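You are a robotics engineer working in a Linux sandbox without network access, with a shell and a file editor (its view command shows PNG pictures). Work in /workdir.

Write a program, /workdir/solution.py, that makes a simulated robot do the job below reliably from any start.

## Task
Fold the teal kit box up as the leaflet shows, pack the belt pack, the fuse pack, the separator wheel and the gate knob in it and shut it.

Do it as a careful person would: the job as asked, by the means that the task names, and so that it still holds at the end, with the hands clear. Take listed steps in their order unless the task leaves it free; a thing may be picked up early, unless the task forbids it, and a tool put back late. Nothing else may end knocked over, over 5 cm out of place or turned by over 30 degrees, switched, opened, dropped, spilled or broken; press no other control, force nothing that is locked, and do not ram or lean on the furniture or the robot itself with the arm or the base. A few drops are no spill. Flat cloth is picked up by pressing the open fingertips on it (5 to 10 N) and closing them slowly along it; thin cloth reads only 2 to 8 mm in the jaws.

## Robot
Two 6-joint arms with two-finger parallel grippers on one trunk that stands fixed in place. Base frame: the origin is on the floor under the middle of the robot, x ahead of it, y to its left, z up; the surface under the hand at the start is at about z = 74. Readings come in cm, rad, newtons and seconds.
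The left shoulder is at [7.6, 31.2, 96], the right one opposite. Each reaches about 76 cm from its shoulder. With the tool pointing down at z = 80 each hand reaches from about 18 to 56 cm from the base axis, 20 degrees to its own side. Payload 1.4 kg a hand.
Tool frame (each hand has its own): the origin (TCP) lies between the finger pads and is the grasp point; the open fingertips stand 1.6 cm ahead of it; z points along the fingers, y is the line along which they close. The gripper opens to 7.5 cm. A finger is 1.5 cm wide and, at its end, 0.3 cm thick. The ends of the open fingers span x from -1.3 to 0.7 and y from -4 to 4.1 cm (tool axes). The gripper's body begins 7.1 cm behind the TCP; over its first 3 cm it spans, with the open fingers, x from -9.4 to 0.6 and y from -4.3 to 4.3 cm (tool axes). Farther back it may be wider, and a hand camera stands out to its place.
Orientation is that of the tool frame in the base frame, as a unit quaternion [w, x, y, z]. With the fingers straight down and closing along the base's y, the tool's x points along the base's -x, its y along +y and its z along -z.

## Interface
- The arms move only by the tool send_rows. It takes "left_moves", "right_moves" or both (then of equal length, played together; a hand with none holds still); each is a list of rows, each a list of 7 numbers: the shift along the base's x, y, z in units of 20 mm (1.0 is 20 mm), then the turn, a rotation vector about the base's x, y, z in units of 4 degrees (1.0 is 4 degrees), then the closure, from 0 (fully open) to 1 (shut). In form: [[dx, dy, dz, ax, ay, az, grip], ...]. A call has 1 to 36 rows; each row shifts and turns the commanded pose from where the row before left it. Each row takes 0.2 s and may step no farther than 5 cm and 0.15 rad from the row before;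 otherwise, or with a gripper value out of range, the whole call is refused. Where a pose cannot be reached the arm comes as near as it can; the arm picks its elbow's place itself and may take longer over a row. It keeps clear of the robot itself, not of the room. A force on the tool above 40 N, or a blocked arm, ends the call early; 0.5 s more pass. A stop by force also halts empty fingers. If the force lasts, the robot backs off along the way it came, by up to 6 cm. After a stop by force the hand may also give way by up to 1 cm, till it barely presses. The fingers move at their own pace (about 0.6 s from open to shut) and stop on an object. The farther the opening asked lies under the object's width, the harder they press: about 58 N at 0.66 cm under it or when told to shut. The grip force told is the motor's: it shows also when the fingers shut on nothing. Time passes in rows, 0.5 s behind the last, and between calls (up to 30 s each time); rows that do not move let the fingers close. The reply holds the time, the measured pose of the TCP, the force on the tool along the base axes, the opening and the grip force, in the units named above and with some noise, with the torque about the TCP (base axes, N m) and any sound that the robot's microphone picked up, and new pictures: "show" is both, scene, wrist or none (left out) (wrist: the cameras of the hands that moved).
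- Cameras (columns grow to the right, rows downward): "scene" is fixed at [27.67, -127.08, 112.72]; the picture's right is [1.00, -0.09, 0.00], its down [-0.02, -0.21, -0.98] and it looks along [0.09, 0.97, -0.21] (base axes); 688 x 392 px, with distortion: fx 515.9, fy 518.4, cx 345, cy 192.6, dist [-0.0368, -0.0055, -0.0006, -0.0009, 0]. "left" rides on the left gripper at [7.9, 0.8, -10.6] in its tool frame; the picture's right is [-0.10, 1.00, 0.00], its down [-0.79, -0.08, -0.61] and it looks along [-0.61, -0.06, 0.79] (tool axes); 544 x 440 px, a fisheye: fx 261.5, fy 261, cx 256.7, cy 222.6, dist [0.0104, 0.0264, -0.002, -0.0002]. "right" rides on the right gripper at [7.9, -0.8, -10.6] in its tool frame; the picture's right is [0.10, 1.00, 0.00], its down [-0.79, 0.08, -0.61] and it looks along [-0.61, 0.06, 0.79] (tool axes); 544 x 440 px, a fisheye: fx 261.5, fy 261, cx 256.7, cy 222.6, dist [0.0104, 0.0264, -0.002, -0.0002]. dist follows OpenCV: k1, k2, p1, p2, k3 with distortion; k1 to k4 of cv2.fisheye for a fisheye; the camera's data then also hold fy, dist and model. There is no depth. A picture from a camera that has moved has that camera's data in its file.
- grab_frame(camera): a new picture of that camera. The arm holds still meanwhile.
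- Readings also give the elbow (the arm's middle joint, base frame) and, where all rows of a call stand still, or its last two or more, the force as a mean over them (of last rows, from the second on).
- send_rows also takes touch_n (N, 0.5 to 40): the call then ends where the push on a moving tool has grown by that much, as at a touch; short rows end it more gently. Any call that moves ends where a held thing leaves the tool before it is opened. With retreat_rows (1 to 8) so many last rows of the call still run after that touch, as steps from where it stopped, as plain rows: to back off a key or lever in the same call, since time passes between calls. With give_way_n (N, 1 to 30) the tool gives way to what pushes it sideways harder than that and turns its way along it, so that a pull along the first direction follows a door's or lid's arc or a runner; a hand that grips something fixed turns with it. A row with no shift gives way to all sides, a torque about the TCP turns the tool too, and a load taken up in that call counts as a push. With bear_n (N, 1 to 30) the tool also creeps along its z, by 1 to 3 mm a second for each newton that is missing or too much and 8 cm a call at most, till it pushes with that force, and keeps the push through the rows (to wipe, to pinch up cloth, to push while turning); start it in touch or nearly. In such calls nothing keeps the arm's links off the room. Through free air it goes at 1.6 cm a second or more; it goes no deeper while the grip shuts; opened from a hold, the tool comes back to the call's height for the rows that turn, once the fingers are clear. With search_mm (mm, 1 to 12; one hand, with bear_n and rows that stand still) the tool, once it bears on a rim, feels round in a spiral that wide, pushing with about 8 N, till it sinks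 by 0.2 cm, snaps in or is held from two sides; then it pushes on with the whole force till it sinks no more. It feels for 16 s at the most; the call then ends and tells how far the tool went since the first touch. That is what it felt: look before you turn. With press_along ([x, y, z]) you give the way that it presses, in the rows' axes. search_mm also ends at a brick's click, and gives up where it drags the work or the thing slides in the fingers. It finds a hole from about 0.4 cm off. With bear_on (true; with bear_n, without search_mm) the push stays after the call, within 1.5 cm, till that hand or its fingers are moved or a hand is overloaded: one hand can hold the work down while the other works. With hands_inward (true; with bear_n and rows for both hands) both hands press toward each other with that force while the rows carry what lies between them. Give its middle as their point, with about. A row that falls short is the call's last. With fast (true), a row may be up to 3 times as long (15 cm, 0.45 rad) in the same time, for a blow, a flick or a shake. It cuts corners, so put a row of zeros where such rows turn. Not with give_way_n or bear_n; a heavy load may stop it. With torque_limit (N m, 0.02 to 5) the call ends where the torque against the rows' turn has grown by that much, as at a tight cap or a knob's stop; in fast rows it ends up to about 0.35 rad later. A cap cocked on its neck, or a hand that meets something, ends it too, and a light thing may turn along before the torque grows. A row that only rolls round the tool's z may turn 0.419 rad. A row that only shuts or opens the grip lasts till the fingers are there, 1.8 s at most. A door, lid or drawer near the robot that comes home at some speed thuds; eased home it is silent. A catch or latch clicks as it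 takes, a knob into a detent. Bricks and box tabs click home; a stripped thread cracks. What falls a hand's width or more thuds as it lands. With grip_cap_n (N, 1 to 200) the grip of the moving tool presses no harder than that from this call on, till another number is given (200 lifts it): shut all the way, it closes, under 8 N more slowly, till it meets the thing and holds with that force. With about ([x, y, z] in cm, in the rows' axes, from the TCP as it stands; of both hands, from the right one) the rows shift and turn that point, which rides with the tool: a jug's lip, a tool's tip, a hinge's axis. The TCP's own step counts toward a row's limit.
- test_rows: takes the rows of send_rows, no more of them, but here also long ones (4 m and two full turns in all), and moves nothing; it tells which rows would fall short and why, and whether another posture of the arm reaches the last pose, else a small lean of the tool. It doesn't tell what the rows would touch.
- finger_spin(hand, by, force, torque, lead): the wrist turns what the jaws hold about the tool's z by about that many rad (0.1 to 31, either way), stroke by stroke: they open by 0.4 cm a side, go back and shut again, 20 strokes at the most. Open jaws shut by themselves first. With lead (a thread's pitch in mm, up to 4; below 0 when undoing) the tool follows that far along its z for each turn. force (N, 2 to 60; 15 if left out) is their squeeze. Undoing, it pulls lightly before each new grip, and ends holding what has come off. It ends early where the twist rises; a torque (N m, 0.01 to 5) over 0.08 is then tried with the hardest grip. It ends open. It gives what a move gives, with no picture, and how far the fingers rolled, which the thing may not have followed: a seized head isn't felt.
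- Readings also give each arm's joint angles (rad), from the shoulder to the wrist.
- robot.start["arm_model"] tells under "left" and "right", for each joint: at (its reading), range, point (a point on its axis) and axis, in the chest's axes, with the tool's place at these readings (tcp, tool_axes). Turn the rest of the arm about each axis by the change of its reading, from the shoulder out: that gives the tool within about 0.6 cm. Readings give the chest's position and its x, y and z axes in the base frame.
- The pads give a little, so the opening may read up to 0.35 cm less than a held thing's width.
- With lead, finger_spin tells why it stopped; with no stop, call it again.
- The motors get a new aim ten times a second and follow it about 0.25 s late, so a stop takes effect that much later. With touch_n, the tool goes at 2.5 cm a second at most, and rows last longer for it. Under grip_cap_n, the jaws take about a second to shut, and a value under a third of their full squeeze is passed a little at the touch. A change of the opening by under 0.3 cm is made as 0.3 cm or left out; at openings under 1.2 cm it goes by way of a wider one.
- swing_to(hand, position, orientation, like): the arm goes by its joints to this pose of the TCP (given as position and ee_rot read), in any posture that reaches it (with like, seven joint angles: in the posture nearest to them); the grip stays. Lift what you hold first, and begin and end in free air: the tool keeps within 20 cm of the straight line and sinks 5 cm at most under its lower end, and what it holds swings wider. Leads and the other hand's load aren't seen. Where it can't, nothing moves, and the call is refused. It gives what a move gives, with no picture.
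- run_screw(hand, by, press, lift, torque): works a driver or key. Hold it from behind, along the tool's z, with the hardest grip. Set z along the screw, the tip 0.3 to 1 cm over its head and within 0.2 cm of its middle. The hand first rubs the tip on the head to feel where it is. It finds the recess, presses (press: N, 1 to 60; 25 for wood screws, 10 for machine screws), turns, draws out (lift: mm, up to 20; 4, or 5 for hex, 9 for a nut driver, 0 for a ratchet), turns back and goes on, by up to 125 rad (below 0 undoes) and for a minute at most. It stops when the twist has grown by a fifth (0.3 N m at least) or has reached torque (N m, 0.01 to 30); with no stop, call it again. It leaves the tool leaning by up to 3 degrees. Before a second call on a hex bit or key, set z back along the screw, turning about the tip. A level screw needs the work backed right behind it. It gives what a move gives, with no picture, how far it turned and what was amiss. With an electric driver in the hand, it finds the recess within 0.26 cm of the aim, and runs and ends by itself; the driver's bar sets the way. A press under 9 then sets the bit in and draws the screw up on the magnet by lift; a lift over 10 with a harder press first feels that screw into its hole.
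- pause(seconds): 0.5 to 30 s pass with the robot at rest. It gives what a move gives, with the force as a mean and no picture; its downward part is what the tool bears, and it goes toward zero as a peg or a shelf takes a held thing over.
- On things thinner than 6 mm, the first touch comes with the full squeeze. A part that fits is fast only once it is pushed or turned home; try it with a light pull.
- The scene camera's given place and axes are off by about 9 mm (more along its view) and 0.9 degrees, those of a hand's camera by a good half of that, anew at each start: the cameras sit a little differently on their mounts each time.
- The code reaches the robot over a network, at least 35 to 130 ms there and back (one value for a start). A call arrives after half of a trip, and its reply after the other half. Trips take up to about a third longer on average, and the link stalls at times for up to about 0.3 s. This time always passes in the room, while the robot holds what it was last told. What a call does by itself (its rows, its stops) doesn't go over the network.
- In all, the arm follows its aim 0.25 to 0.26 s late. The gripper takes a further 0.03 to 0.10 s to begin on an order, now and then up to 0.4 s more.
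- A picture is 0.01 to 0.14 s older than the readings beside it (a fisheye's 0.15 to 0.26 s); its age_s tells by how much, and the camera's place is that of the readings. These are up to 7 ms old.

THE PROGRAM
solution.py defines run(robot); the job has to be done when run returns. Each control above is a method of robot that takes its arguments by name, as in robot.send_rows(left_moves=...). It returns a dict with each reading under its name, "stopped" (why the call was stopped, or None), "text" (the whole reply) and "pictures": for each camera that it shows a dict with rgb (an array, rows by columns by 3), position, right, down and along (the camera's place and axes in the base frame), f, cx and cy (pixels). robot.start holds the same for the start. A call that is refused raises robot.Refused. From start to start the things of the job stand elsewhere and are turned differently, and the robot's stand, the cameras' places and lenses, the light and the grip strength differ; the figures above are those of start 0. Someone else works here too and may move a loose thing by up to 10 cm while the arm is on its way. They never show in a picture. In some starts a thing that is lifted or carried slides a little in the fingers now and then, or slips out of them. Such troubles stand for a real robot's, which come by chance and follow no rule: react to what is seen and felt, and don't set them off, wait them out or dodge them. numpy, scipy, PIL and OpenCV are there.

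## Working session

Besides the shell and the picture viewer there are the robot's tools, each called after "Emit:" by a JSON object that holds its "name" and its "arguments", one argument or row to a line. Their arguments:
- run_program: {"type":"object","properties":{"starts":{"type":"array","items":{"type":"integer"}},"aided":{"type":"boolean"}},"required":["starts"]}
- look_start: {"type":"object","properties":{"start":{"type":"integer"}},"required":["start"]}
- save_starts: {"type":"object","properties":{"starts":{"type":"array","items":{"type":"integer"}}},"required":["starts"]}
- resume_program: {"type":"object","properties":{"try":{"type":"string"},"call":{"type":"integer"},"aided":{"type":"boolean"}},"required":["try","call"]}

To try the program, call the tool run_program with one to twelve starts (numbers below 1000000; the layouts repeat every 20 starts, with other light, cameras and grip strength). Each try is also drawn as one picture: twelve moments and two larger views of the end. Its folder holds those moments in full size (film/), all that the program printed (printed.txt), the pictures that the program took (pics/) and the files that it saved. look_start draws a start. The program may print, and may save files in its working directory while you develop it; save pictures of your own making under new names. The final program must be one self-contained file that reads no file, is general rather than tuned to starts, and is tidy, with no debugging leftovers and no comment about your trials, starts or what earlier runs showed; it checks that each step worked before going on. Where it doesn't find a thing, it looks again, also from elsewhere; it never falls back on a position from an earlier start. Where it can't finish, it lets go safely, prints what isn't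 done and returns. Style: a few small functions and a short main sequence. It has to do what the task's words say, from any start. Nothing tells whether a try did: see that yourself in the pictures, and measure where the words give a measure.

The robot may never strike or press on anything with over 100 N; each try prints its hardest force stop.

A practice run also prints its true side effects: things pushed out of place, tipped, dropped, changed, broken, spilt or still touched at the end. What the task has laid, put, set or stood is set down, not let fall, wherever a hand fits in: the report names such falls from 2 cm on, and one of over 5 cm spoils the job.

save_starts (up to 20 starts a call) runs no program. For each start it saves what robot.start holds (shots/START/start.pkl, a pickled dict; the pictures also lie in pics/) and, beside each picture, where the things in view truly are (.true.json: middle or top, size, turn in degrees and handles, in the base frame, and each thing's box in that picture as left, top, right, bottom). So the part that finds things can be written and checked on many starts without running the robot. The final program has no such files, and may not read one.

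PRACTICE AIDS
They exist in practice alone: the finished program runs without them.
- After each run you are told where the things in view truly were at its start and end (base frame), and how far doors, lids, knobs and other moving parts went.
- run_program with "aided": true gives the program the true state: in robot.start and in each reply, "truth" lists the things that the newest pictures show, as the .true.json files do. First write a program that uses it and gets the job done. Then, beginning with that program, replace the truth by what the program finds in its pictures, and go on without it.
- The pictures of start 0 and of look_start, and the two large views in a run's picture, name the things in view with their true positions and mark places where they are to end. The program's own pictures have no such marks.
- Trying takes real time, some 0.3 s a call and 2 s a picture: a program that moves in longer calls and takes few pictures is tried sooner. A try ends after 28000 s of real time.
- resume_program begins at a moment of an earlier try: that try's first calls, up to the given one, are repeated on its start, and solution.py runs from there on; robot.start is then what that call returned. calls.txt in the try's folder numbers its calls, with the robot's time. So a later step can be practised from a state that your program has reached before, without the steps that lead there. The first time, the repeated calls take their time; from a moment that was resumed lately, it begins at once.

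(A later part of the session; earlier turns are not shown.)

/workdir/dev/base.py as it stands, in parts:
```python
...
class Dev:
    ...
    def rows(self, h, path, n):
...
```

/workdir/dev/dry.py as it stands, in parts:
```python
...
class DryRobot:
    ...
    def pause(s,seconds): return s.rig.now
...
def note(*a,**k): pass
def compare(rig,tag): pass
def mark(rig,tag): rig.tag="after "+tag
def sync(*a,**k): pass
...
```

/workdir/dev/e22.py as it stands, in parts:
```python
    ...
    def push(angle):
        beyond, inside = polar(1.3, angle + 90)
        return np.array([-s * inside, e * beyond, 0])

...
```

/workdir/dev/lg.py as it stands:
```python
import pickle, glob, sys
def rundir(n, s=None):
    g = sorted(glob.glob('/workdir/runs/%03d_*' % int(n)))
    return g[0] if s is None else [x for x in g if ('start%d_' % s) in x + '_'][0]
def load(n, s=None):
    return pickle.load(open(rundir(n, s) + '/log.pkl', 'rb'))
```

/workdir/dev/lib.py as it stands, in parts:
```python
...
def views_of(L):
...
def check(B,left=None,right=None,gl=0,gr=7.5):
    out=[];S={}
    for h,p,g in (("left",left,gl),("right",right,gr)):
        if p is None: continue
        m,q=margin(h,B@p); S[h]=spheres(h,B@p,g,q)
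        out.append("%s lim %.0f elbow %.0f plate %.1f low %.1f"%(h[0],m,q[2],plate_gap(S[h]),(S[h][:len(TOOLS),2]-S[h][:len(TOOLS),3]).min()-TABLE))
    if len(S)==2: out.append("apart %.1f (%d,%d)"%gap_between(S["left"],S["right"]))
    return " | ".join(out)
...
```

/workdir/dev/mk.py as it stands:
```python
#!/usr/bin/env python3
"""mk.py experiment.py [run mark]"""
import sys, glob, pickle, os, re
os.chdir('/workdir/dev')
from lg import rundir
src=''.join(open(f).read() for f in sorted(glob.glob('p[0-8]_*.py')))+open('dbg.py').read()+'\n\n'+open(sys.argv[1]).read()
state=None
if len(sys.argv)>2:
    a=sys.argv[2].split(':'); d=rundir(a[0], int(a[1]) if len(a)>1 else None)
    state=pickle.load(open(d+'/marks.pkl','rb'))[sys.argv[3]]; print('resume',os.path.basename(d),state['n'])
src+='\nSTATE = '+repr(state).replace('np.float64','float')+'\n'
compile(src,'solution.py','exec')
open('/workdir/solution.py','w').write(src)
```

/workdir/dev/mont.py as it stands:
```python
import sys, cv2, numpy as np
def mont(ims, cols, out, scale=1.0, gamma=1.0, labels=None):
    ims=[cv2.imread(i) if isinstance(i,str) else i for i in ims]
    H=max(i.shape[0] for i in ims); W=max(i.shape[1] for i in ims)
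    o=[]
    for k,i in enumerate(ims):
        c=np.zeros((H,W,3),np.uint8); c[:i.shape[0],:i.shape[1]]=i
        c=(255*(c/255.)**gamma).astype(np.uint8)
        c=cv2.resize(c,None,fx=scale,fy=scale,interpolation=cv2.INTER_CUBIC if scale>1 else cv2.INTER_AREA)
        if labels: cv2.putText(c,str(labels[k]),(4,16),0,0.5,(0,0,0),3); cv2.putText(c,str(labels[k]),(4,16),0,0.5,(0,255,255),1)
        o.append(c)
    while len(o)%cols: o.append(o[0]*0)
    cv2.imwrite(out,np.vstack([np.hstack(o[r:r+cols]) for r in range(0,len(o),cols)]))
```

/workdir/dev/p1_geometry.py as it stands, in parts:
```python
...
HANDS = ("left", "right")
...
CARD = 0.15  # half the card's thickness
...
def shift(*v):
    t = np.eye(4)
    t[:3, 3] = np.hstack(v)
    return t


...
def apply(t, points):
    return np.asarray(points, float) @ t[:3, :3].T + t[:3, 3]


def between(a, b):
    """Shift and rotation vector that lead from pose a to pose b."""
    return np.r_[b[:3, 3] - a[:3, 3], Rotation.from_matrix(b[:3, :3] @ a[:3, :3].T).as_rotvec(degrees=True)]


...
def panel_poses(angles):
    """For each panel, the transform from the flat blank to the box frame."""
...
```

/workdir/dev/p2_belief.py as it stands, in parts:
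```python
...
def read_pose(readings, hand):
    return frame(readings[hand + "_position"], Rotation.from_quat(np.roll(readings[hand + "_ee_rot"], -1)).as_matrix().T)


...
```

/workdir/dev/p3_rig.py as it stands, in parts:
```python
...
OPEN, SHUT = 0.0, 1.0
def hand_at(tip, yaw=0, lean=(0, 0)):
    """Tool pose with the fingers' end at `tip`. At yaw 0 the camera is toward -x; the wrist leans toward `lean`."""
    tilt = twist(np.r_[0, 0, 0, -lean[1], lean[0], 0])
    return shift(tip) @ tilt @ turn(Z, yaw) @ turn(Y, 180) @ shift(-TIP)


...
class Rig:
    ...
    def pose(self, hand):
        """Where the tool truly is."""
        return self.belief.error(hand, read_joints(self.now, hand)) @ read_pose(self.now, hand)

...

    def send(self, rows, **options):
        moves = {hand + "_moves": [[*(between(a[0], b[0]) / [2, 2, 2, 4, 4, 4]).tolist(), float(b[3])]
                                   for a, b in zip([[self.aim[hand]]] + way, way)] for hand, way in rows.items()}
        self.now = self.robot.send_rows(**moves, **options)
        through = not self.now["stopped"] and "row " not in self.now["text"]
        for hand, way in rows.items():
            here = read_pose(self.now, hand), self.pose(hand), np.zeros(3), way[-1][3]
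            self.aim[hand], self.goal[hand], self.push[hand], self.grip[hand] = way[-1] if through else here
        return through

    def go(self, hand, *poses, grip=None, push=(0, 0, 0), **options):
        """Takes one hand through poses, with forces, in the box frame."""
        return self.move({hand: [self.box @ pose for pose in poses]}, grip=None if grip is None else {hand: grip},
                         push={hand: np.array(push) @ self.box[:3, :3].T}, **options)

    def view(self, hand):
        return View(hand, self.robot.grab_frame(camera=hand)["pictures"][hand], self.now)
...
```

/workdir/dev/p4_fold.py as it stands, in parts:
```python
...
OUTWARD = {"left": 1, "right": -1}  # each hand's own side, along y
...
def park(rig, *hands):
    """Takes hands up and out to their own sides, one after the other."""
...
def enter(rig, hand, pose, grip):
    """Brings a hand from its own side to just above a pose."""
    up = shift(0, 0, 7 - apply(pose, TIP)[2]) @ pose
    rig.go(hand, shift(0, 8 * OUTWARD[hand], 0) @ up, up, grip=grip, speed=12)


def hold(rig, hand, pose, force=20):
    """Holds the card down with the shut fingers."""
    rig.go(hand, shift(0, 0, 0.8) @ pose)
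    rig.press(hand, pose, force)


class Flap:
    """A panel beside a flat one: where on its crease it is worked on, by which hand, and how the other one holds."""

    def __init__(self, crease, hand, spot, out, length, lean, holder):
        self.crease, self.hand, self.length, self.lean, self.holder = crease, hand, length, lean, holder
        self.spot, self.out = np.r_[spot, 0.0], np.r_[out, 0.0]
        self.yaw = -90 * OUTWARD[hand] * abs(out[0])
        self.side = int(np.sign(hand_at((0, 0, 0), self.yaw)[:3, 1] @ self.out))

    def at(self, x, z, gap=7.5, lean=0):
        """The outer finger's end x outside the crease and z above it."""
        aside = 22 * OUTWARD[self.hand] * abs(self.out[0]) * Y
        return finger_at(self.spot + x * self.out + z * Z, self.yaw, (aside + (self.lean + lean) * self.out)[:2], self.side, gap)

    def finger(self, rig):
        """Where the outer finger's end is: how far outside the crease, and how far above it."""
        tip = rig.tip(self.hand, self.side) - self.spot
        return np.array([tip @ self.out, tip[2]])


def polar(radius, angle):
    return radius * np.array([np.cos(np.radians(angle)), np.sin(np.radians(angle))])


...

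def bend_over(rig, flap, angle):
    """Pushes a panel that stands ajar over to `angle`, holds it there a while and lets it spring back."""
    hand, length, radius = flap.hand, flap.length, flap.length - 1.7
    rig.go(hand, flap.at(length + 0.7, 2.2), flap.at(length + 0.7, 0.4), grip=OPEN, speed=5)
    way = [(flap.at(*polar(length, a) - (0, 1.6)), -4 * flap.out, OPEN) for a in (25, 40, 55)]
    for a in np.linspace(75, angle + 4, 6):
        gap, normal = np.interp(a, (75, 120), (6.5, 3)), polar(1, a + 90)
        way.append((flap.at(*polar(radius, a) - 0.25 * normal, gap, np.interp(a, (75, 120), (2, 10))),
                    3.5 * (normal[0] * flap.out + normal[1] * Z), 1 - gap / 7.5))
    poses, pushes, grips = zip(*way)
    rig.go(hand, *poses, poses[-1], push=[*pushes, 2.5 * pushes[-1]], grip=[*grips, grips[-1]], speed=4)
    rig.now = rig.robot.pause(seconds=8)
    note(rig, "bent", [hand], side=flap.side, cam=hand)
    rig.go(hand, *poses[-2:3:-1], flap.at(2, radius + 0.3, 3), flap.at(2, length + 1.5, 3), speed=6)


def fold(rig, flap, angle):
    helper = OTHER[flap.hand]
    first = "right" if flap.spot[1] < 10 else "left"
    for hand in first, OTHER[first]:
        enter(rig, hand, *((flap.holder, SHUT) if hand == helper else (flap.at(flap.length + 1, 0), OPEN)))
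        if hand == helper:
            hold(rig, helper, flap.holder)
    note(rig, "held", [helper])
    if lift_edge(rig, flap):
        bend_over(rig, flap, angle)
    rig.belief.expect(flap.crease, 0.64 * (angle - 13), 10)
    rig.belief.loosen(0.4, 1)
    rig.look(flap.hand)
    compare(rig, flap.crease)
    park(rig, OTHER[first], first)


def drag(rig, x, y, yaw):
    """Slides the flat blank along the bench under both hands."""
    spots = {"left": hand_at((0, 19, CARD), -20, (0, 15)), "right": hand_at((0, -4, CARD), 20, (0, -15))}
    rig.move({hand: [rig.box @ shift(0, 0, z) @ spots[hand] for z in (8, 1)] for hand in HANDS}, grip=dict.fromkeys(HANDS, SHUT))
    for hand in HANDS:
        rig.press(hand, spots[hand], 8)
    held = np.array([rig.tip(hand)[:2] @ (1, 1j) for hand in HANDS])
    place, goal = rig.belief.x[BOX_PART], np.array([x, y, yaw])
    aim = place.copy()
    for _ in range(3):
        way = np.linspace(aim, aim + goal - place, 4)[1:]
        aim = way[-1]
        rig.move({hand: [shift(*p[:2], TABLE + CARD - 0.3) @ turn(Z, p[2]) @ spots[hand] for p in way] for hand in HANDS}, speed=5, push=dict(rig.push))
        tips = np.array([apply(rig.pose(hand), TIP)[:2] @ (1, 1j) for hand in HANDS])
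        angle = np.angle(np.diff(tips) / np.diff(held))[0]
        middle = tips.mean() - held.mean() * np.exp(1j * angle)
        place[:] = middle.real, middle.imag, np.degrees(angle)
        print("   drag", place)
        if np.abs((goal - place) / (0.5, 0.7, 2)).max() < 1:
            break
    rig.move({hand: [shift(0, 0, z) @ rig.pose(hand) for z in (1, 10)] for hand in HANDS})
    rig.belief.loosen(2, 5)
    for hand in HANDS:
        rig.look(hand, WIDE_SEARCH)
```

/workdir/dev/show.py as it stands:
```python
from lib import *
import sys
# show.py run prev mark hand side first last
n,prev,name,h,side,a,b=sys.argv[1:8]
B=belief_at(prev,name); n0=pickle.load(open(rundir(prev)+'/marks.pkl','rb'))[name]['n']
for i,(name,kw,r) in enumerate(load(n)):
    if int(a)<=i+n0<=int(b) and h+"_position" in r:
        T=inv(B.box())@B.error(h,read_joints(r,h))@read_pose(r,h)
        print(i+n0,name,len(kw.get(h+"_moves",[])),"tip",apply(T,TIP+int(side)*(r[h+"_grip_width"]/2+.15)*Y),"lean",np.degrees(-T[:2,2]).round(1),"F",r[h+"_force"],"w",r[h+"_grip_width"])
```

```bash
cd /workdir/dev; python3 - <<'E'
s=open('p3_rig.py').read()
old=s[s.index("    def send(self, rows, **options):"):s.index("    def go(self, hand")]
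new='''    def send(self, rows, **options):
        moves = {hand + "_moves": [[*(between(a[0], b[0]) / [2, 2, 2, 4, 4, 4]).tolist(), float(b[3])]
                                   for a, b in zip([[self.aim[hand]]] + way, way)] for hand, way in rows.items()}
        self.now = self.robot.send_rows(**moves, **options)
        through = not self.now["stopped"] and "row " not in self.now["text"]
        for hand in HANDS:
            if hand in rows:
                here = read_pose(self.now, hand), self.pose(hand), np.zeros(3), rows[hand][-1][3]
                self.aim[hand], self.goal[hand], self.push[hand], self.grip[hand] = rows[hand][-1] if through else here
            elif not through:  # a stop also takes the other arm's aim back to where it is
                text, step = self.now["text"], between(read_pose(self.now, hand), self.aim[hand]) / [2, 2, 2, 4, 4, 4]
                self.now = self.robot.send_rows(**{hand + "_moves": [[*(step / 6).tolist(), float(self.grip[hand])]] * 6})
                self.now["text"] = text
        return through

'''
open('p3_rig.py','w').write(s.replace(old,new))
E
cat > e30.py <<'E'
def main(rig):
    park(rig, "left", "right")
    fold(rig, Flap("far wing","left",(9.24,23),(1,0),4.62,9, hand_at((-1.5,19,CARD),110,(-20,-22))), 160)
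    sync(rig); mark(rig, "far")
    drag(rig, 40, -10.5, 0); sync(rig); compare(rig, "drag"); park(rig, "left", "right"); mark(rig, "drag")
    fold(rig, Flap("near wing","right",(-9.24,22),(-1,0),4.62,6,hand_at((1.5,27.5,CARD),-60,(10,28))), 160)
    sync(rig); mark(rig, "near")
    fold(rig, Flap("flap","left",(0,28.96),(0,1),4.59,12,hand_at((0,18,CARD),0,(0,-25))), 165)
    sync(rig); mark(rig, "flap")
E
./dry.py e30.py 43 locked | grep -v " | "; ./mk.py e30.py 43 locked
```

```text
  7 held       r [-1.5 19.  -0.1] off [ 0. -0. -0.] tilt [ 0. -0.] F [ 0.  0. 24.]
 10 down       l [15.2 23.  -0.4] off [ 0. -0.  0.] tilt [-0. -0.] F [ 0.  0. 14.]
 11 edge       l [13.8 23.   0.7] off [-0.  0. -0.] tilt [-0. -0.] F [18. -0.  0.]
   drag [ 40.  -10.5   0. ]
after far main:5>drag:695 rows 8 {'card': (0.7, 0, 'right', 'inner')}
 32 held       l [ 1.5 27.5 -0. ] off [0. 0. 0.] tilt [0. 0.] F [ 0.  0. 24.]
after drag main:6>fold:666>lift_edge:625>press:538 rows 4 {'card': (0.9, 3, 'right', 'near back ear')}
after drag main:6>fold:666>lift_edge:625>press:538 rows 2 {'card': (0.9, 0, 'right', 'near back ear')}
 35 down       r [-15.2  22.   -0.3] off [0. 0. 0.] tilt [ 0. -0.] F [ 0.  0. 14.]
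after drag main:6>fold:666>lift_edge:629 rows 15 {'card': (0.7, 7, 'right', 'near side')}
 36 edge       r [-13.8  22.    0.7] off [-0.  0.  0.] tilt [ 0. -0.] F [-18.   0.   0.]
 48 held       r [-0. 18. -0.] off [-0.  0.  0.] tilt [-0.  0.] F [ 0.  0. 24.]
 51 down       l [-0.  34.9 -0.4] off [0. 0. 0.] tilt [-0.  0.] F [ 0.  0. 14.]
 52 edge       l [-0.  33.5  0.7] off [0. 0. 0.] tilt [-0.  0.] F [ 0. 18.  0.]
calls 59
resume 043_start7 339
```

```bash
cd /workdir/dev; python3 - <<'E'
s=open('p4_fold.py').read()
s=s.replace("def __init__(self, crease, hand, spot, out, length, lean, holder):\n        self.crease, self.hand, self.length, self.lean, self.holder = crease, hand, length, lean, holder",
"def __init__(self, crease, hand, spot, out, length, lean, holder, aside=22):\n        self.crease, self.hand, self.length, self.lean, self.holder = crease, hand, length, lean, holder\n        self.aside = aside")
s=s.replace("aside = 22 * OUTWARD","aside = self.aside * OUTWARD")
s=s.replace("hand_at((0, -4, CARD), 20, (0, -15))","hand_at((0, -1.5, CARD), 20, (0, -12))")
open('p4_fold.py','w').write(s)
E
for a in 22 17 13; do sed "s/(10,28)))/(10,28)), $a)/" e30.py > /tmp/e.py; echo aside $a; ./dry.py /tmp/e.py 43 locked | grep -v " off "| grep -v " | "; done
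```

```text
aside 22
   drag [ 40.  -10.5  -0. ]
after drag main:6>fold:667>lift_edge:626>press:538 rows 4 {'card': (0.9, 3, 'right', 'near back ear')}
after drag main:6>fold:667>lift_edge:626>press:538 rows 2 {'card': (0.9, 0, 'right', 'near back ear')}
after drag main:6>fold:667>lift_edge:630 rows 15 {'card': (0.7, 7, 'right', 'near side')}
calls 59
aside 17
   drag [ 40.  -10.5  -0. ]
after drag main:6>fold:667>lift_edge:636 rows 6 {'apart': (2.1, 5, 'aim', 90, 82)}
calls 59
aside 13
   drag [ 40.  -10.5  -0. ]
after drag main:6>fold:663>enter:588 rows 17 {'apart': (2.3, 16, 'aim', 89, 82)}
after drag main:6>fold:667>lift_edge:636 rows 6 {'apart': (1.3, 5, 'aim', 90, 82)}
after drag main:6>fold:667>lift_edge:639 rows 8 {'apart': (1.7, 0, 'aim', 90, 82)}
after drag main:6>fold:668>bend_over:653 rows 22 {'apart': (1.9, 10, 'aim', 91, 82)}
after drag main:6>fold:668>bend_over:656 rows 14 {'apart': (2.0, 13, 'aim', 90, 82)}
after drag main:6>fold:673>park:582 rows 18 {'apart': (1.7, 0, 'aim', 90, 82)}
calls 59
```

```bash
cd /workdir/dev; sed -i "s/(10,28)))/(10,30)), 18.5)/; s/(-9.24,22)/(-9.24,22.5)/" e30.py;  ./dry.py e30.py 43 locked | grep -v " off "| grep -v " | "; ./mk.py e30.py 43 locked
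```

```text
   drag [ 40.  -10.5  -0. ]
after drag main:6>fold:667>lift_edge:636 rows 6 {'apart': (2.4, 5, 'aim', 90, 82)}
calls 59
resume 043_start7 339
```

Emit:
{"name": "resume_program", "arguments": {
  "try": "043_start7",
  "call": 339,
  "aided": true
}}

```text
start 7: the program ran to its end; ended at 866 s after 87 calls; force stops 0; side effects: none; picture: runs/044_start7/film.png
truly, at the start (base frame, cm): teal kit box middle [33.8, -2.8, 74.1], turned 13.0 degrees; belt pack middle [61.7, 39.8, 74.9], turned -46.0 degrees; teal kit box inside top [33.7, -2.6, 74.3], turned 13.0 degrees; fuse pack middle [41.7, 32.3, 74.8], turned -117.0 degrees; separator wheel middle [29.7, -37.4, 74.9], turned 55.0 degrees; gate knob middle [45.6, -39.8, 75.0], turned 88.0 degrees; teal kit box back wall middle [31.3, 7.9, 74.1], turned to -0.0 degrees (shut 90.0, open 0.0); teal kit box lid middle [29.0, 18.0, 74.1], turned to 0.0 degrees (shut 90.0, open 0.0); teal kit box front wall middle [36.2, -13.4, 74.1], turned to -0.0 degrees (shut 90.0, open 0.0); teal kit box wall top middle [36.9, -16.4, 74.1], turned to -0.0 degrees (shut 90.0, open 0.0); teal kit box left front ear middle [24.1, -16.0, 74.1], turned to -0.0 degrees (shut 90.0, open 0.0); teal kit box right lid wing middle [39.9, 20.9, 74.1], turned to 0.0 degrees (shut 90.0, open 0.0); teal kit box inner wall middle [37.6, -19.4, 74.1], turned to -0.0 degrees (shut 90.0, open 0.0); teal kit box right back ear middle [43.4, 10.5, 74.1], turned to 0.0 degrees (shut 90.0, open 0.0); teal kit box left lid wing middle [17.9, 15.8, 74.1], turned to 0.0 degrees (shut 90.0, open 0.0); teal kit box left side middle [21.7, -5.6, 74.1], turned to 0.0 degrees (shut 90.0, open 0.0)
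truly, at the end (base frame, cm): teal kit box middle [40.8, -10.6, 74.2], turned 2.0 degrees; belt pack middle [61.7, 39.8, 74.9], turned -46.0 degrees; fuse pack middle [41.7, 32.3, 74.8], turned -117.0 degrees; separator wheel middle [29.7, -37.4, 74.9], turned 55.0 degrees; gate knob middle [45.6, -39.8, 75.0], turned 88.0 degrees; teal kit box wall top middle [41.1, -18.5, 79.7], turned to 89.5 degrees (shut 90.0, open 0.0); teal kit box front wall middle [41.1, -18.8, 76.9], turned to 89.5 degrees (shut 90.0, open 0.0); teal kit box lid flap middle [39.6, 17.8, 76.4], turned to 102.7 degrees (shut 90.0, open 0.0); teal kit box inner wall middle [41.1, -18.1, 76.9], turned to 89.7 degrees (shut 90.0, open 0.0); teal kit box left side middle [31.1, -11.0, 76.9], turned to 89.2 degrees (shut 90.0, open 0.0); teal kit box left lid wing middle [29.2, 10.6, 75.6], turned to 44.9 degrees (shut 90.0, open 0.0); teal kit box lid middle [39.9, 10.7, 74.1], turned to 0.0 degrees (shut 90.0, open 0.0); teal kit box right lid wing middle [48.6, 11.4, 76.2], turned to 102.6 degrees (shut 90.0, open 0.0); teal kit box left back ear middle [33.7, -2.9, 76.9], turned to 87.2 degrees (shut 90.0, open 0.0); teal kit box right side middle [50.5, -10.2, 76.9], turned to 89.2 degrees (shut 90.0, open 0.0); teal kit box right back ear middle [47.2, -2.4, 76.9], turned to 88.6 degrees (shut 90.0, open 0.0)
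truly, parts that move: teal kit box back wall turns from 90 (shut) to 0 (open) degrees: -0 at the start, -0.1 to -0 on the way, -0.1 at the end; teal kit box lid turns from 90 (shut) to 0 (open) degrees: 0 at the start, 0 to 0.1 on the way, 0 at the end; teal kit box front wall turns from 90 (shut) to 0 (open) degrees: -0 at the start, -0 to 89.7 on the way, 89.5 at the end; teal kit box wall top turns from 90 (shut) to 0 (open) degrees: -0 at the start, -0 to 89.7 on the way, 89.5 at the end; teal kit box left front ear turns from 90 (shut) to 0 (open) degrees: -0 at the start, -0 to 89.6 on the way, 89.6 at the end; teal kit box right lid wing turns from 90 (shut) to 0 (open) degrees: 0 at the start, 0 to 172 on the way, 102.6 at the end; teal kit box inner wall turns from 90 (shut) to 0 (open) degrees: -0 at the start, -0 to 103.3 on the way, 89.7 at the end; teal kit box right back ear turns from 90 (shut) to 0 (open) degrees: 0 at the start, 0 to 88.8 on the way, 88.6 at the end
i=1 nesi=89 fafrea=90 fasi=89 nebaea=87 ([37.5, -8.8, 74.2], 3.0, 0)
361 far wing   t 737 box [37.91 -8.63  2.54] true ([37.5, -8.8, 74.2], 3.0, 0) | fr 90/89~1 ri 90/89~1 in 90/90~1 nesi 89/93~0 newi 1/1~1 nefrea 90/90~1 nebaea 87/87~1 fasi 89/91~1 fawi 103/104~10 fafrea 90/90~1 fabaea 89/89~1
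MARK far 366
   drag [39.21 -9.73  2.88]
   drag [ 40.2  -10.54   1.15]
378 drag       t 759 box [ 39.86 -10.43   0.86] true ([39.3, -10.4, 74.2], 1.0, 0) | fr 90/88~1 ri 90/89~1 in 90/90~1 fl 0/1~1 nesi 89/93~0 nefrea 90/90~1 nebaea 87/87~1 fasi 89/92~0 fawi 103/107~0 fafrea 90/90~1 fabaea 89/89~1
MARK drag 380
385 held       l [ 1.6 27.7 -0.2] off [ 0.1  0.2 -0.2] tilt [ 1. -0.] F [-3. -0. 17.]
387 down       r [-15.5  22.3   0. ] off [-0.4 -0.2  0.4] tilt [-0.  1.] F [-1. -4. 12.]
388 edge       r [-13.2  22.3   0.7] off [ 0.6 -0.2 -0.4] tilt [-1. -1.] F [-5.  5. -3.]
389 lifted     r [-11.1  22.    3.5] off [ 0.5 -0.5 -0.2] tilt [-1. -1.] F [-10.  -4.   1.] | fr=90 ri=90 nefrea=90 fawi=103 in=90 fabaea=89 newi=45 nesi=89 fafrea=90 fasi=89 nebaea=87 ([40.6, -10.4, 74.1], 2.0, 0)
394 bent       r [-8.1 22.2  0.4] off [-2.4 -0.3 -1. ] tilt [-1.  6.] F [-8. -1.  5.] | fr=90 ri=90 nefrea=90 fawi=103 in=90 fabaea=89 newi=81 nesi=89 fafrea=90 fasi=89 nebaea=87 ([40.7, -10.4, 74.2], 2.0, 0)
397 near wing  t 805 box [ 40.45 -10.76   0.61] true ([40.8, -10.4, 74.2], 2.0, 0) | fr 90/88~1 ri 90/89~1 in 90/90~1 fl 0/1~1 nesi 89/93~0 newi 45/107~2 nefrea 90/90~1 nebaea 87/87~1 fasi 89/92~0 fawi 103/107~0 fafrea 90/90~1 fabaea 89/89~1
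MARK near 402
407 held       r [-0.4 17.8 -0.2] off [-0.4 -0.2 -0.2] tilt [-1.  0.] F [ 0. -2. 20.]
411 down       l [-0.2 34.9 -0.4] off [-0.2  0.1 -0.1] tilt [ 0. -0.] F [-1. -0. 13.]
412 edge       l [-0.1 33.3  0.2] off [-0.1 -0.2 -0.4] tilt [-0. -1.] F [ 0. 10. -4.]
413 lifted     l [-0.2 31.8  3.2] off [-0.2 -0.  -0.1] tilt [-1. -1.] F [-0. 11.  2.] | fr=90 ri=90 nefrea=90 fawi=103 in=90 fabaea=89 newi=45 nesi=89 fl=49 fafrea=90 fasi=89 nebaea=87 ([40.8, -10.4, 74.2], 2.0, 0)
418 bent       l [-0.3 26.   0.3] off [-0.3  0.  -0.4] tilt [0. 0.] F [-3.  1.  4.] | fr=90 ri=90 nefrea=90 fawi=103 in=90 fabaea=89 newi=45 nesi=89 fl=172 fafrea=90 fasi=89 nebaea=87 ([40.8, -10.4, 74.2], 2.0, 0)
421 flap       t 856 box [ 41.63 -10.09   2.59] true ([40.8, -10.4, 74.2], 2.0, 0) | fr 90/89~1 ri 90/90~1 in 90/90~1 fl 103/102~1 nesi 89/90~0 newi 45/47~0 nefrea 90/90~1 nebaea 87/87~1 fasi 89/91~1 fawi 103/105~1 fafrea 90/90~1 fabaea 89/89~1
MARK flap 426
```

```bash
cd /workdir/dev; head -12 ../runs/044_start7/printed.txt | cut -c1-200; python3 show.py 44 43 locked right 1 380 397 2>/dev/null | head -30; python3 - <<'E'
from lib import *
L=load(44); V=views_of(L)
print([(v.i+339,v.hand) for v in V])
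mont([v.picture['rgb'][...,::-1] for v in V if v.i+339 in (353,354,358,359,390,395,397,414,419)],3,'/tmp/a.png',1.0)
E
```

```text
   ! 342 ['left hand : row 11 (row 11: joint 4 at its end (1 is at the shoulder); short by 1.0 cm and 0.017 rad)']
347 held       r [-1.9 18.7  0.1] off [-0.4 -0.3  0.1] tilt [-1.  1.] F [-5. -2. 22.]
351 down       l [14.9 22.9 -0.5] off [-0.2 -0.1 -0.1] tilt [0. 1.] F [-6.  1. 13.]
352 edge       l [13.5 22.8  0.1] off [-0.3 -0.2 -0.5] tilt [-0.  1.] F [12. -1. -3.]
353 lifted     l [11.9 23.   3.2] off [-0.1 -0.  -0.1] tilt [-0.  0.] F [13. -0.  4.] | fr=90 ri=90 nefrea=90 fawi=49 in=90 fabaea=89 newi=1 nesi=89 fafrea=90 fasi=89 nebaea=87 ([37.5, -8.8, 74.2], 3.
358 bent       l [ 6.4 22.9  0.3] off [ 0.2 -0.1 -0.7] tilt [-0. -0.] F [ 1. -0.  3.] | fr=90 ri=90 nefrea=90 fawi=172 in=90 fabaea=89 newi=1 nesi=89 fafrea=90 fasi=89 nebaea=87 ([37.5, -8.8, 74.2], 3
361 far wing   t 737 box [37.91 -8.63  2.54] true ([37.5, -8.8, 74.2], 3.0, 0) | fr 90/89~1 ri 90/89~1 in 90/90~1 nesi 89/93~0 newi 1/1~1 nefrea 90/90~1 nebaea 87/87~1 fasi 89/91~1 fawi 103/104~10 faf
MARK far 366
   drag [39.21 -9.73  2.88]
   drag [ 40.2  -10.54   1.15]
378 drag       t 759 box [ 39.86 -10.43   0.86] true ([39.3, -10.4, 74.2], 1.0, 0) | fr 90/88~1 ri 90/89~1 in 90/90~1 fl 0/1~1 nesi 89/93~0 nefrea 90/90~1 nebaea 87/87~1 fasi 89/92~0 fawi 103/107~0 fa
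MARK drag 380
380 send_rows 9 tip [ -4.58 -16.83   9.87] lean [ -0.5 -14.8] F [4.0, 0.0, -0.3] w 0.0
381 send_rows 0 tip [ -4.59 -16.87   9.85] lean [ -0.6 -15. ] F [4.7, -0.4, 0.0] w 0.0
382 send_rows 0 tip [ -4.59 -16.86   9.86] lean [ -0.6 -15. ] F [2.4, 0.2, 0.0] w 0.0
383 send_rows 0 tip [ -4.6  -16.86   9.86] lean [ -0.6 -15. ] F [2.3, 0.3, -0.7] w 0.0
384 send_rows 0 tip [ -4.6  -16.86   9.86] lean [ -0.6 -15. ] F [2.9, 0.5, -0.2] w 0.0
385 send_rows 17 tip [-12.54  21.78   6.93] lean [ -6.  -20.3] F [-1.6, -4.7, -0.7] w 7.49
386 send_rows 3 tip [-13.08  21.11   1.24] lean [ -5.2 -18.4] F [-0.1, -0.3, 2.2] w 7.49
387 send_rows 4 tip [-13.29  20.81   0.07] lean [ -5.  -17.9] F [-1.1, -3.8, 11.6] w 7.49
388 send_rows 15 tip [-10.9   20.75   0.79] lean [ -7.5 -17.5] F [-4.8, 4.9, -2.6] w 7.49
389 send_rows 7 tip [-8.84 20.47  3.6 ] lean [ -7.9 -16.7] F [-9.7, -3.8, 0.9] w 7.49
391 send_rows 8 tip [-11.57  20.92   2.36] lean [ -6.1 -18. ] F [3.2, 6.0, -1.3] w 7.49
392 send_rows 3 tip [-11.5   21.1    1.08] lean [ -6.2 -18.3] F [0.4, -1.1, 2.1] w 7.49
393 send_rows 22 tip [-5.92 20.59  0.52] lean [-10.3 -17.6] F [-9.8, -2.8, 3.2] w 2.98
394 pause 0 tip [-5.89 20.57  0.49] lean [-10.4 -17.5] F [-8.2, -1.2, 4.7] w 2.98
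396 send_rows 14 tip [-8.1  21.41  6.32] lean [ -6.4 -19.4] F [0.1, 0.7, -3.6] w 2.91
[(354, 'left'), (359, 'left'), (361, 'left'), (365, 'left'), (366, 'right'), (374, 'left'), (375, 'right'), (377, 'left'), (378, 'right'), (390, 'right'), (395, 'right'), (397, 'right'), (401, 'left'), (402, 'right'), (414, 'left'), (419, 'left'), (421, 'left'), (425, 'left'), (426, 'right')]
```

View /tmp/a.png

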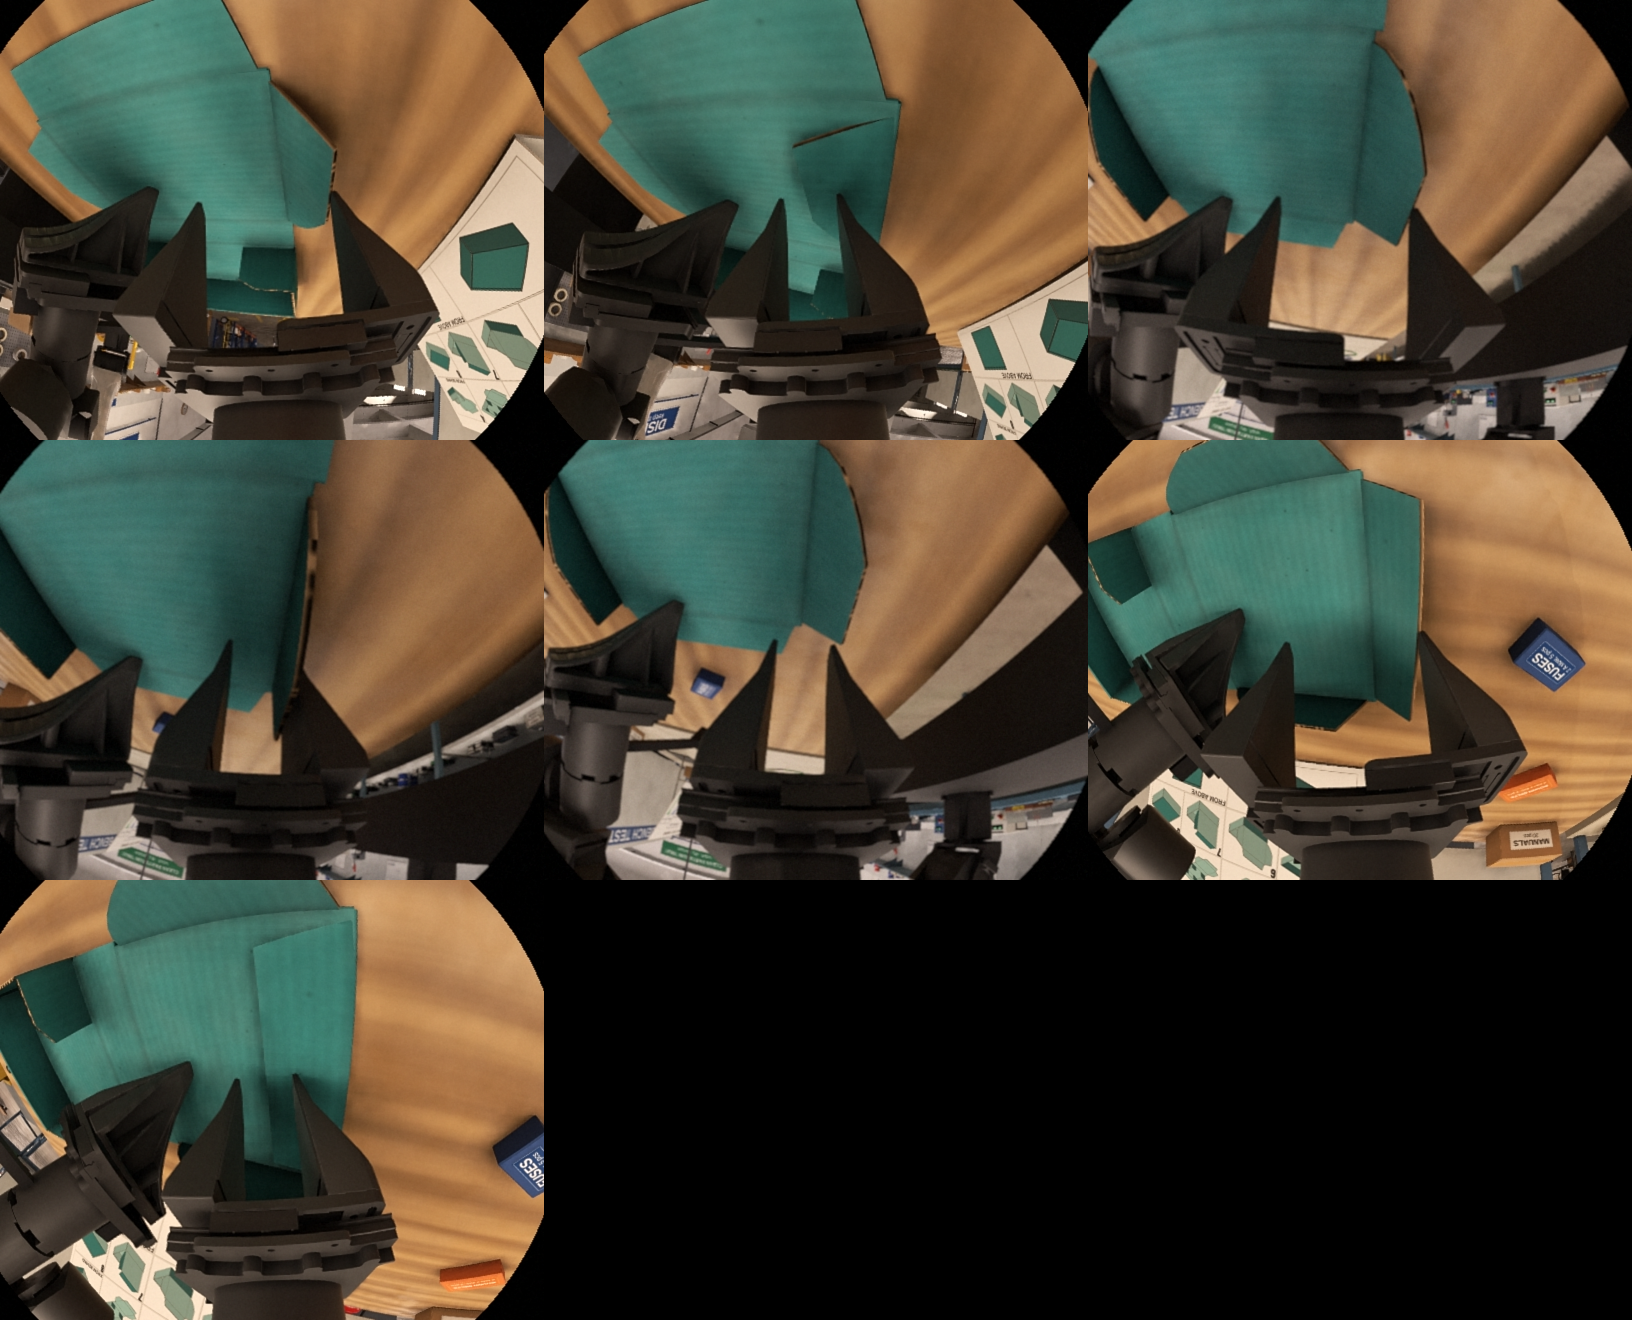

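```bash
cd /workdir/dev; python3 - <<'E'
s=open('p4_fold.py').read()
old=s[s.index("def bend_over"):s.index("def fold(")]
new='''def bend_over(rig, flap, angle):
    """Pushes a panel that stands ajar over to `angle`, holds it there a while and lets it spring back."""
    hand, length, height = flap.hand, flap.length, flap.length - 2
    rig.go(hand, flap.at(length + 0.7, 2.2), flap.at(length + 0.7, 0.4), grip=OPEN, speed=5)
    rig.go(hand, *[flap.at(*polar(length, a) - (0, 1.6)) for a in (25, 40, 55)], push=-4 * flap.out, speed=4)
    rig.go(hand, flap.at(0.5, height, 6, 4), flap.at(-1, height, 4.5, 8), grip=[0.2, 0.4], push=-4 * flap.out, speed=4)
    for push in 4, 6, 8:
        rig.go(hand, flap.at(-0.8 * height, height, 3, 10), grip=0.6, push=-push * flap.out, speed=4)
        note(rig, "over", [hand], side=flap.side, cam=hand)
        if flap.finger(rig)[0] < -0.8 * height + 0.5:
            break
    normal = polar(1, angle + 94)
    bent = flap.at(*polar(length - 1.7, angle + 4) - 0.25 * normal, 3, 10)
    rig.go(hand, bent, bent, push=np.outer((3.5, 8), normal[0] * flap.out + normal[1] * Z), speed=4)
    rig.now = rig.robot.pause(seconds=8)
    note(rig, "bent", [hand], side=flap.side, cam=hand)
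    rig.go(hand, flap.at(-0.8 * height, height, 3, 10), flap.at(2, height + 0.6, 3), flap.at(2, length + 1.5, 3), speed=6)


'''
open('p4_fold.py','w').write(s.replace(old,new))
E
cat > e31.py <<'E'
def on_lid(back, lid, u, d, off=0):
    return apply(panel_poses({"back": back, "lid": lid})["lid"], (u, 13.66 + d, off))

def main(rig):
    flap = Flap("near wing","right",(-9.24,22.5),(-1,0),4.62,6,hand_at((1.5,23,CARD),-60,(10,26)), 18.5)
    enter(rig, "left", shift(0, 0, 0) @ flap.holder, SHUT); hold(rig, "left", flap.holder)
    enter(rig, "right", flap.at(5.6, 0), OPEN)
    bend_over(rig, flap, 160)
    park(rig, "right", "left"); sync(rig); compare(rig, "wing"); mark(rig, "wing")
    rim = hand_at((0, -8.2, 5.8), 90, (0, -8))
    rig.go("right", shift(0, -6, 4) @ rim, shift(0, 0, 2) @ rim, grip=SHUT); hold(rig, "right", rim, 10)
    note(rig, "held", ["right"])
    def wing(b, up=0):
        return hand_at(on_lid(b, 0, -8.75, 8, 2.3) + up * Z, -90, (8, np.interp(b, (0, 85), (20, -20))))
    rig.go("left", wing(0, 8), wing(0, 3.5), grip=0.4)
    rig.go("left", wing(0), speed=4)
    rig.go("left", wing(0), grip=SHUT, grip_cap_n=7)
    note(rig, "pinched", ["left"], cam="left"); print(rig.now["left_grip_width"], rig.now["left_finger_force"])
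    for part in (10, 20, 30), (42, 55), (70, 85):
        rig.go("left", *map(wing, part), speed=4)
        note(rig, "up %d" % part[-1], ["left"], cam="right scene")
    rig.now = rig.robot.pause(seconds=3)
    mark(rig, "up")
    rig.go("left", wing(70), wing(55), speed=4)
    rig.go("left", wing(55), grip=0.5, grip_cap_n=200)
    rig.go("left", shift(0, -3, 0) @ wing(55, 6), speed=5)
    note(rig, "free", ["left"], cam="left right scene"); mark(rig, "free")
E
./dry.py e31.py 44 flap | grep -v " off "| grep -v " | "; ./mk.py e31.py 44 flap
```

```text
start main:7>enter:588 rows 17 {'apart': (0.4, 16, 'aim', 89, 82)}
start main:8>bend_over:646 rows 7 {'apart': (0.9, 0, 'aim', 89, 82)}
start main:8>bend_over:647 rows 8 {'apart': (0.6, 7, 'aim', 91, 82)}
start main:8>bend_over:648 rows 3 {'apart': (0.3, 1, 'aim', 91, 82)}
start main:8>bend_over:650 rows 1 {'apart': (1.0, 0, 'aim', 90, 82)}
start main:8>bend_over:656 rows 6 {'apart': (1.5, 0, 'aim', 91, 82)}
start main:8>bend_over:659 rows 12 {'apart': (0.0, 11, 'aim', 90, 82)}
start main:9>park:582 rows 18 {'apart': (-0.2, 0, 'aim', 90, 82)}
after wing main:11>hold:593 rows 1 {'card': (0.9, 0, 'right', 'front')}
0.0 0.1
after wing main:20 rows 8 {'apart': (2.0, 7, 'aim', 82, 83)}
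resume 044_start7 426Traceback (most recent call last):
  File "/workdir/dev/./dry.py", line 57, in <module>
    main(rig); print("calls",R.n)
    ~~~~^^^^^
  File "<string>", line 20, in main
  File "<string>", line 525, in go
  File "/workdir/dev/./dry.py", line 43, in move
    return Rig.move(s,paths,speed,**k)
           ~~~~~~~~^^^^^^^^^^^^^^^^^^^
  File "<string>", line 497, in move
  File "<string>", line 475, in aims
lib.Failed: a place is out of the left arm's reach
```

```bash
cd /workdir/dev; cat > e31.py <<'E'
def on_lid(back, lid, u, d, off=0):
    return apply(panel_poses({"back": back, "lid": lid})["lid"], (u, 13.66 + d, off))

def main(rig):
    fold(rig, Flap("near wing","right",(-9.24,22.5),(-1,0),4.62,6,hand_at((1.5,27.5,CARD),-60,(10,30)), 18.5), 160)
    sync(rig); mark(rig, "near")
    fold(rig, Flap("flap","left",(0,28.96),(0,1),4.59,12,hand_at((0,18,CARD),0,(0,-25))), 165)
    sync(rig); mark(rig, "flap")
    rim = hand_at((2, -8.2, 5.8), 90, (0, -14))
    rig.go("right", shift(0, -6, 4) @ rim, shift(0, 0, 2) @ rim, grip=SHUT); hold(rig, "right", rim, 10)
    note(rig, "held", ["right"])
    def wing(b, up=0):
        return hand_at(on_lid(b, 0, -8.75, 8, 2.3) + up * Z, -90, (4, np.interp(b, (0, 85), (22, -3))))
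    rig.go("left", wing(0, 8), wing(0, 3.5), grip=0.4)
    rig.go("left", wing(0), speed=4)
    rig.go("left", wing(0), grip=SHUT, grip_cap_n=6)
    note(rig, "pinched", ["left"], cam="left"); print(rig.now["left_grip_width"], rig.now["left_finger_force"])
    mark(rig, "pinched")
    for part in (10, 20, 30), (42, 55), (68, 80):
        rig.go("left", *map(wing, part), speed=4)
        note(rig, "up %d" % part[-1], ["left"], cam="right scene")
    rig.now = rig.robot.pause(seconds=3)
    mark(rig, "up")
    rig.go("left", wing(68), wing(55), speed=4)
    rig.go("left", wing(55), grip=0.5, grip_cap_n=200)
    rig.go("left", shift(0, -3, 0) @ wing(55, 6), speed=5)
    note(rig, "free", ["left"], cam="left right scene"); mark(rig, "free")
E
./dry.py e31.py 44 drag | grep -v " off "| grep -v " | "; ./mk.py e31.py 44 drag
```

```text
after flap main:10>hold:593 rows 1 {'card': (0.9, 0, 'right', 'front')}
after flap main:16 rows 1 {'card': (-0.5, 0, 'left', 'near wing')}
0.0 0.1
after pinched main:20 rows 8 {'apart': (-0.6, 7, 'aim', 82, 93)}
after up main:24 rows 8 {'apart': (0.2, 0, 'aim', 82, 93)}
calls 51
resume 044_start7 380
```

```bash
cd /workdir/dev; cat > /tmp/t.py <<'E'
import sys; sys.path.insert(0,'/workdir/dev')
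from lib import *
def on_lid(back, lid, u, d, off=0):
    return apply(panel_poses({"back": back, "lid": lid})["lid"], (u, 13.66 + d, off))
B=shift(40,-10.5,74.15)
for u,yaw,lean in [(2,90,(0,-14)),(2,90,(0,-25)),(5,90,(0,-25)),(5,60,(0,-25)),(0,45,(0,-25)),(5,45,(0,-20)),(5,0,(0,0)),(5,0,(0,-25)),(0,-60,(0,-25)),(5,-60,(0,-25))]:
    rim=hand_at((u,-8.2,5.8),yaw,lean)
    print(u,yaw,lean)
    for b,l in (55,5),(80,5):
        print("   ",check(B,hand_at(on_lid(b,0,-8.75,8,2.3),-90,(4,l)),rim,0.3,0))
    print("   ",check(B,hand_at(on_lid(90,45,0,12),0,(0,20)),rim,0,0))
E
python3 /tmp/t.py
```

```text
2 90 (0, -14)
    l lim 28 elbow 88 plate 13.7 low 20.8 | r lim 46 elbow 103 plate 20.6 low 13.4 | apart 7.3 (82,93)
    l lim 19 elbow 70 plate 13.8 low 22.2 | r lim 46 elbow 103 plate 20.6 low 13.4 | apart 1.3 (82,93)
    l lim 17 elbow 33 plate 17.7 low 21.0 | r lim 46 elbow 103 plate 20.6 low 13.4 | apart 0.6 (23,79)
2 90 (0, -25)
    l lim 28 elbow 88 plate 13.7 low 20.8 | r lim 42 elbow 107 plate 20.5 low 11.2 | apart 9.8 (2,2)
    l lim 19 elbow 70 plate 13.8 low 22.2 | r lim 42 elbow 107 plate 20.5 low 11.2 | apart 4.5 (82,93)
    l lim 17 elbow 33 plate 17.7 low 21.0 | r lim 42 elbow 107 plate 20.5 low 11.2 | apart 2.6 (25,79)
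5 90 (0, -25)
    l lim 28 elbow 88 plate 13.7 low 20.8 | r lim 41 elbow 98 plate 23.4 low 11.2 | apart 11.0 (2,2)
    l lim 19 elbow 70 plate 13.8 low 22.2 | r lim 41 elbow 98 plate 23.4 low 11.2 | apart 5.2 (82,92)
    l lim 17 elbow 33 plate 17.7 low 21.0 | r lim 41 elbow 98 plate 23.4 low 11.2 | apart 3.0 (30,79)
5 60 (0, -25)
    l lim 28 elbow 88 plate 13.7 low 20.8 | r lim 42 elbow 90 plate 21.3 low 11.6 | apart 12.1 (82,92)
    l lim 19 elbow 70 plate 13.8 low 22.2 | r lim 42 elbow 90 plate 21.3 low 11.6 | apart 6.1 (82,91)
    l lim 17 elbow 33 plate 17.7 low 21.0 | r lim 42 elbow 90 plate 21.3 low 11.6 | apart 3.5 (35,2)
0 45 (0, -25)
    l lim 28 elbow 88 plate 13.7 low 20.8 | r lim 48 elbow 104 plate 14.8 low 12.2 | apart 11.8 (82,93)
    l lim 19 elbow 70 plate 13.8 low 22.2 | r lim 48 elbow 104 plate 14.8 low 12.2 | apart 5.9 (82,93)
    l lim 17 elbow 33 plate 17.7 low 21.0 | r lim 48 elbow 104 plate 14.8 low 12.2 | apart 3.7 (30,2)
5 45 (0, -20)
    l lim 28 elbow 88 plate 13.7 low 20.8 | r lim 39 elbow 86 plate 19.9 low 13.1 | apart 11.5 (82,92)
    l lim 19 elbow 70 plate 13.8 low 22.2 | r lim 39 elbow 86 plate 19.9 low 13.1 | apart 5.6 (82,91)
    l lim 17 elbow 33 plate 17.7 low 21.0 | r lim 39 elbow 86 plate 19.9 low 13.1 | apart 3.6 (42,2)
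5 0 (0, 0)
    l lim 28 elbow 88 plate 13.7 low 20.8 | r lim 31 elbow 76 plate 18.2 low 14.5 | apart 9.3 (82,91)
    l lim 19 elbow 70 plate 13.8 low 22.2 | r lim 31 elbow 76 plate 18.2 low 14.5 | apart 3.5 (82,91)
    l lim 17 elbow 33 plate 17.7 low 21.0 | r lim 31 elbow 76 plate 18.2 low 14.5 | apart 2.8 (82,83)
5 0 (0, -25)
    l lim 28 elbow 88 plate 13.7 low 20.8 | r lim 39 elbow 84 plate 17.9 low 12.3 | apart 15.2 (82,91)
    l lim 19 elbow 70 plate 13.8 low 22.2 | r lim 39 elbow 84 plate 17.9 low 12.3 | apart 9.1 (82,90)
    l lim 17 elbow 33 plate 17.7 low 21.0 | r lim 39 elbow 84 plate 17.9 low 12.3 | apart 8.4 (30,11)
0 -60 (0, -25)
    l lim 28 elbow 88 plate 13.7 low 20.8 | r lim 50 elbow 109 plate 17.9 low 9.8 | apart 9.7 (2,21)
    l lim 19 elbow 70 plate 13.8 low 22.2 | r lim 50 elbow 109 plate 17.9 low 9.8 | apart 4.7 (2,21)
    l lim 17 elbow 33 plate 17.7 low 21.0 | r lim 50 elbow 109 plate 17.9 low 9.8 | apart 5.7 (9,21)
5 -60 (0, -25)
    l lim 28 elbow 88 plate 13.7 low 20.8 | r lim 43 elbow 93 plate 22.6 low 9.8 | apart 10.9 (2,21)
    l lim 19 elbow 70 plate 13.8 low 22.2 | r lim 43 elbow 93 plate 22.6 low 9.8 | apart 6.5 (2,21)
    l lim 17 elbow 33 plate 17.7 low 21.0 | r lim 43 elbow 93 plate 22.6 low 9.8 | apart 4.4 (9,21)
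```

```bash
cd /workdir/dev; python3 - <<'E'
s=open('e31.py').read()
s=s.replace('''    rim = hand_at((2, -8.2, 5.8), 90, (0, -14))''','''    drag(rig, 36.5, -4, 0); sync(rig); compare(rig, "drag"); park(rig, "left", "right"); mark(rig, "drag")
    rim = hand_at((3, -8.2, 5.8), 70, (0, -22))''')
s=s.replace("(22, -3)","(22, -8)")
open('e31.py','w').write(s)
E
./dry.py e31.py 44 drag | grep -v " off "| grep -v " | "; ./mk.py e31.py 44 drag
```

```text
   drag [36.5 -4.   0. ]
after drag main:11>hold:593 rows 1 {'card': (0.9, 0, 'right', 'front')}
after drag main:17 rows 1 {'card': (-0.5, 0, 'left', 'near wing')}
0.0 0.1
after pinched main:21 rows 8 {'apart': (2.2, 7, 'aim', 82, 93)}
calls 60
resume 044_start7 380
```

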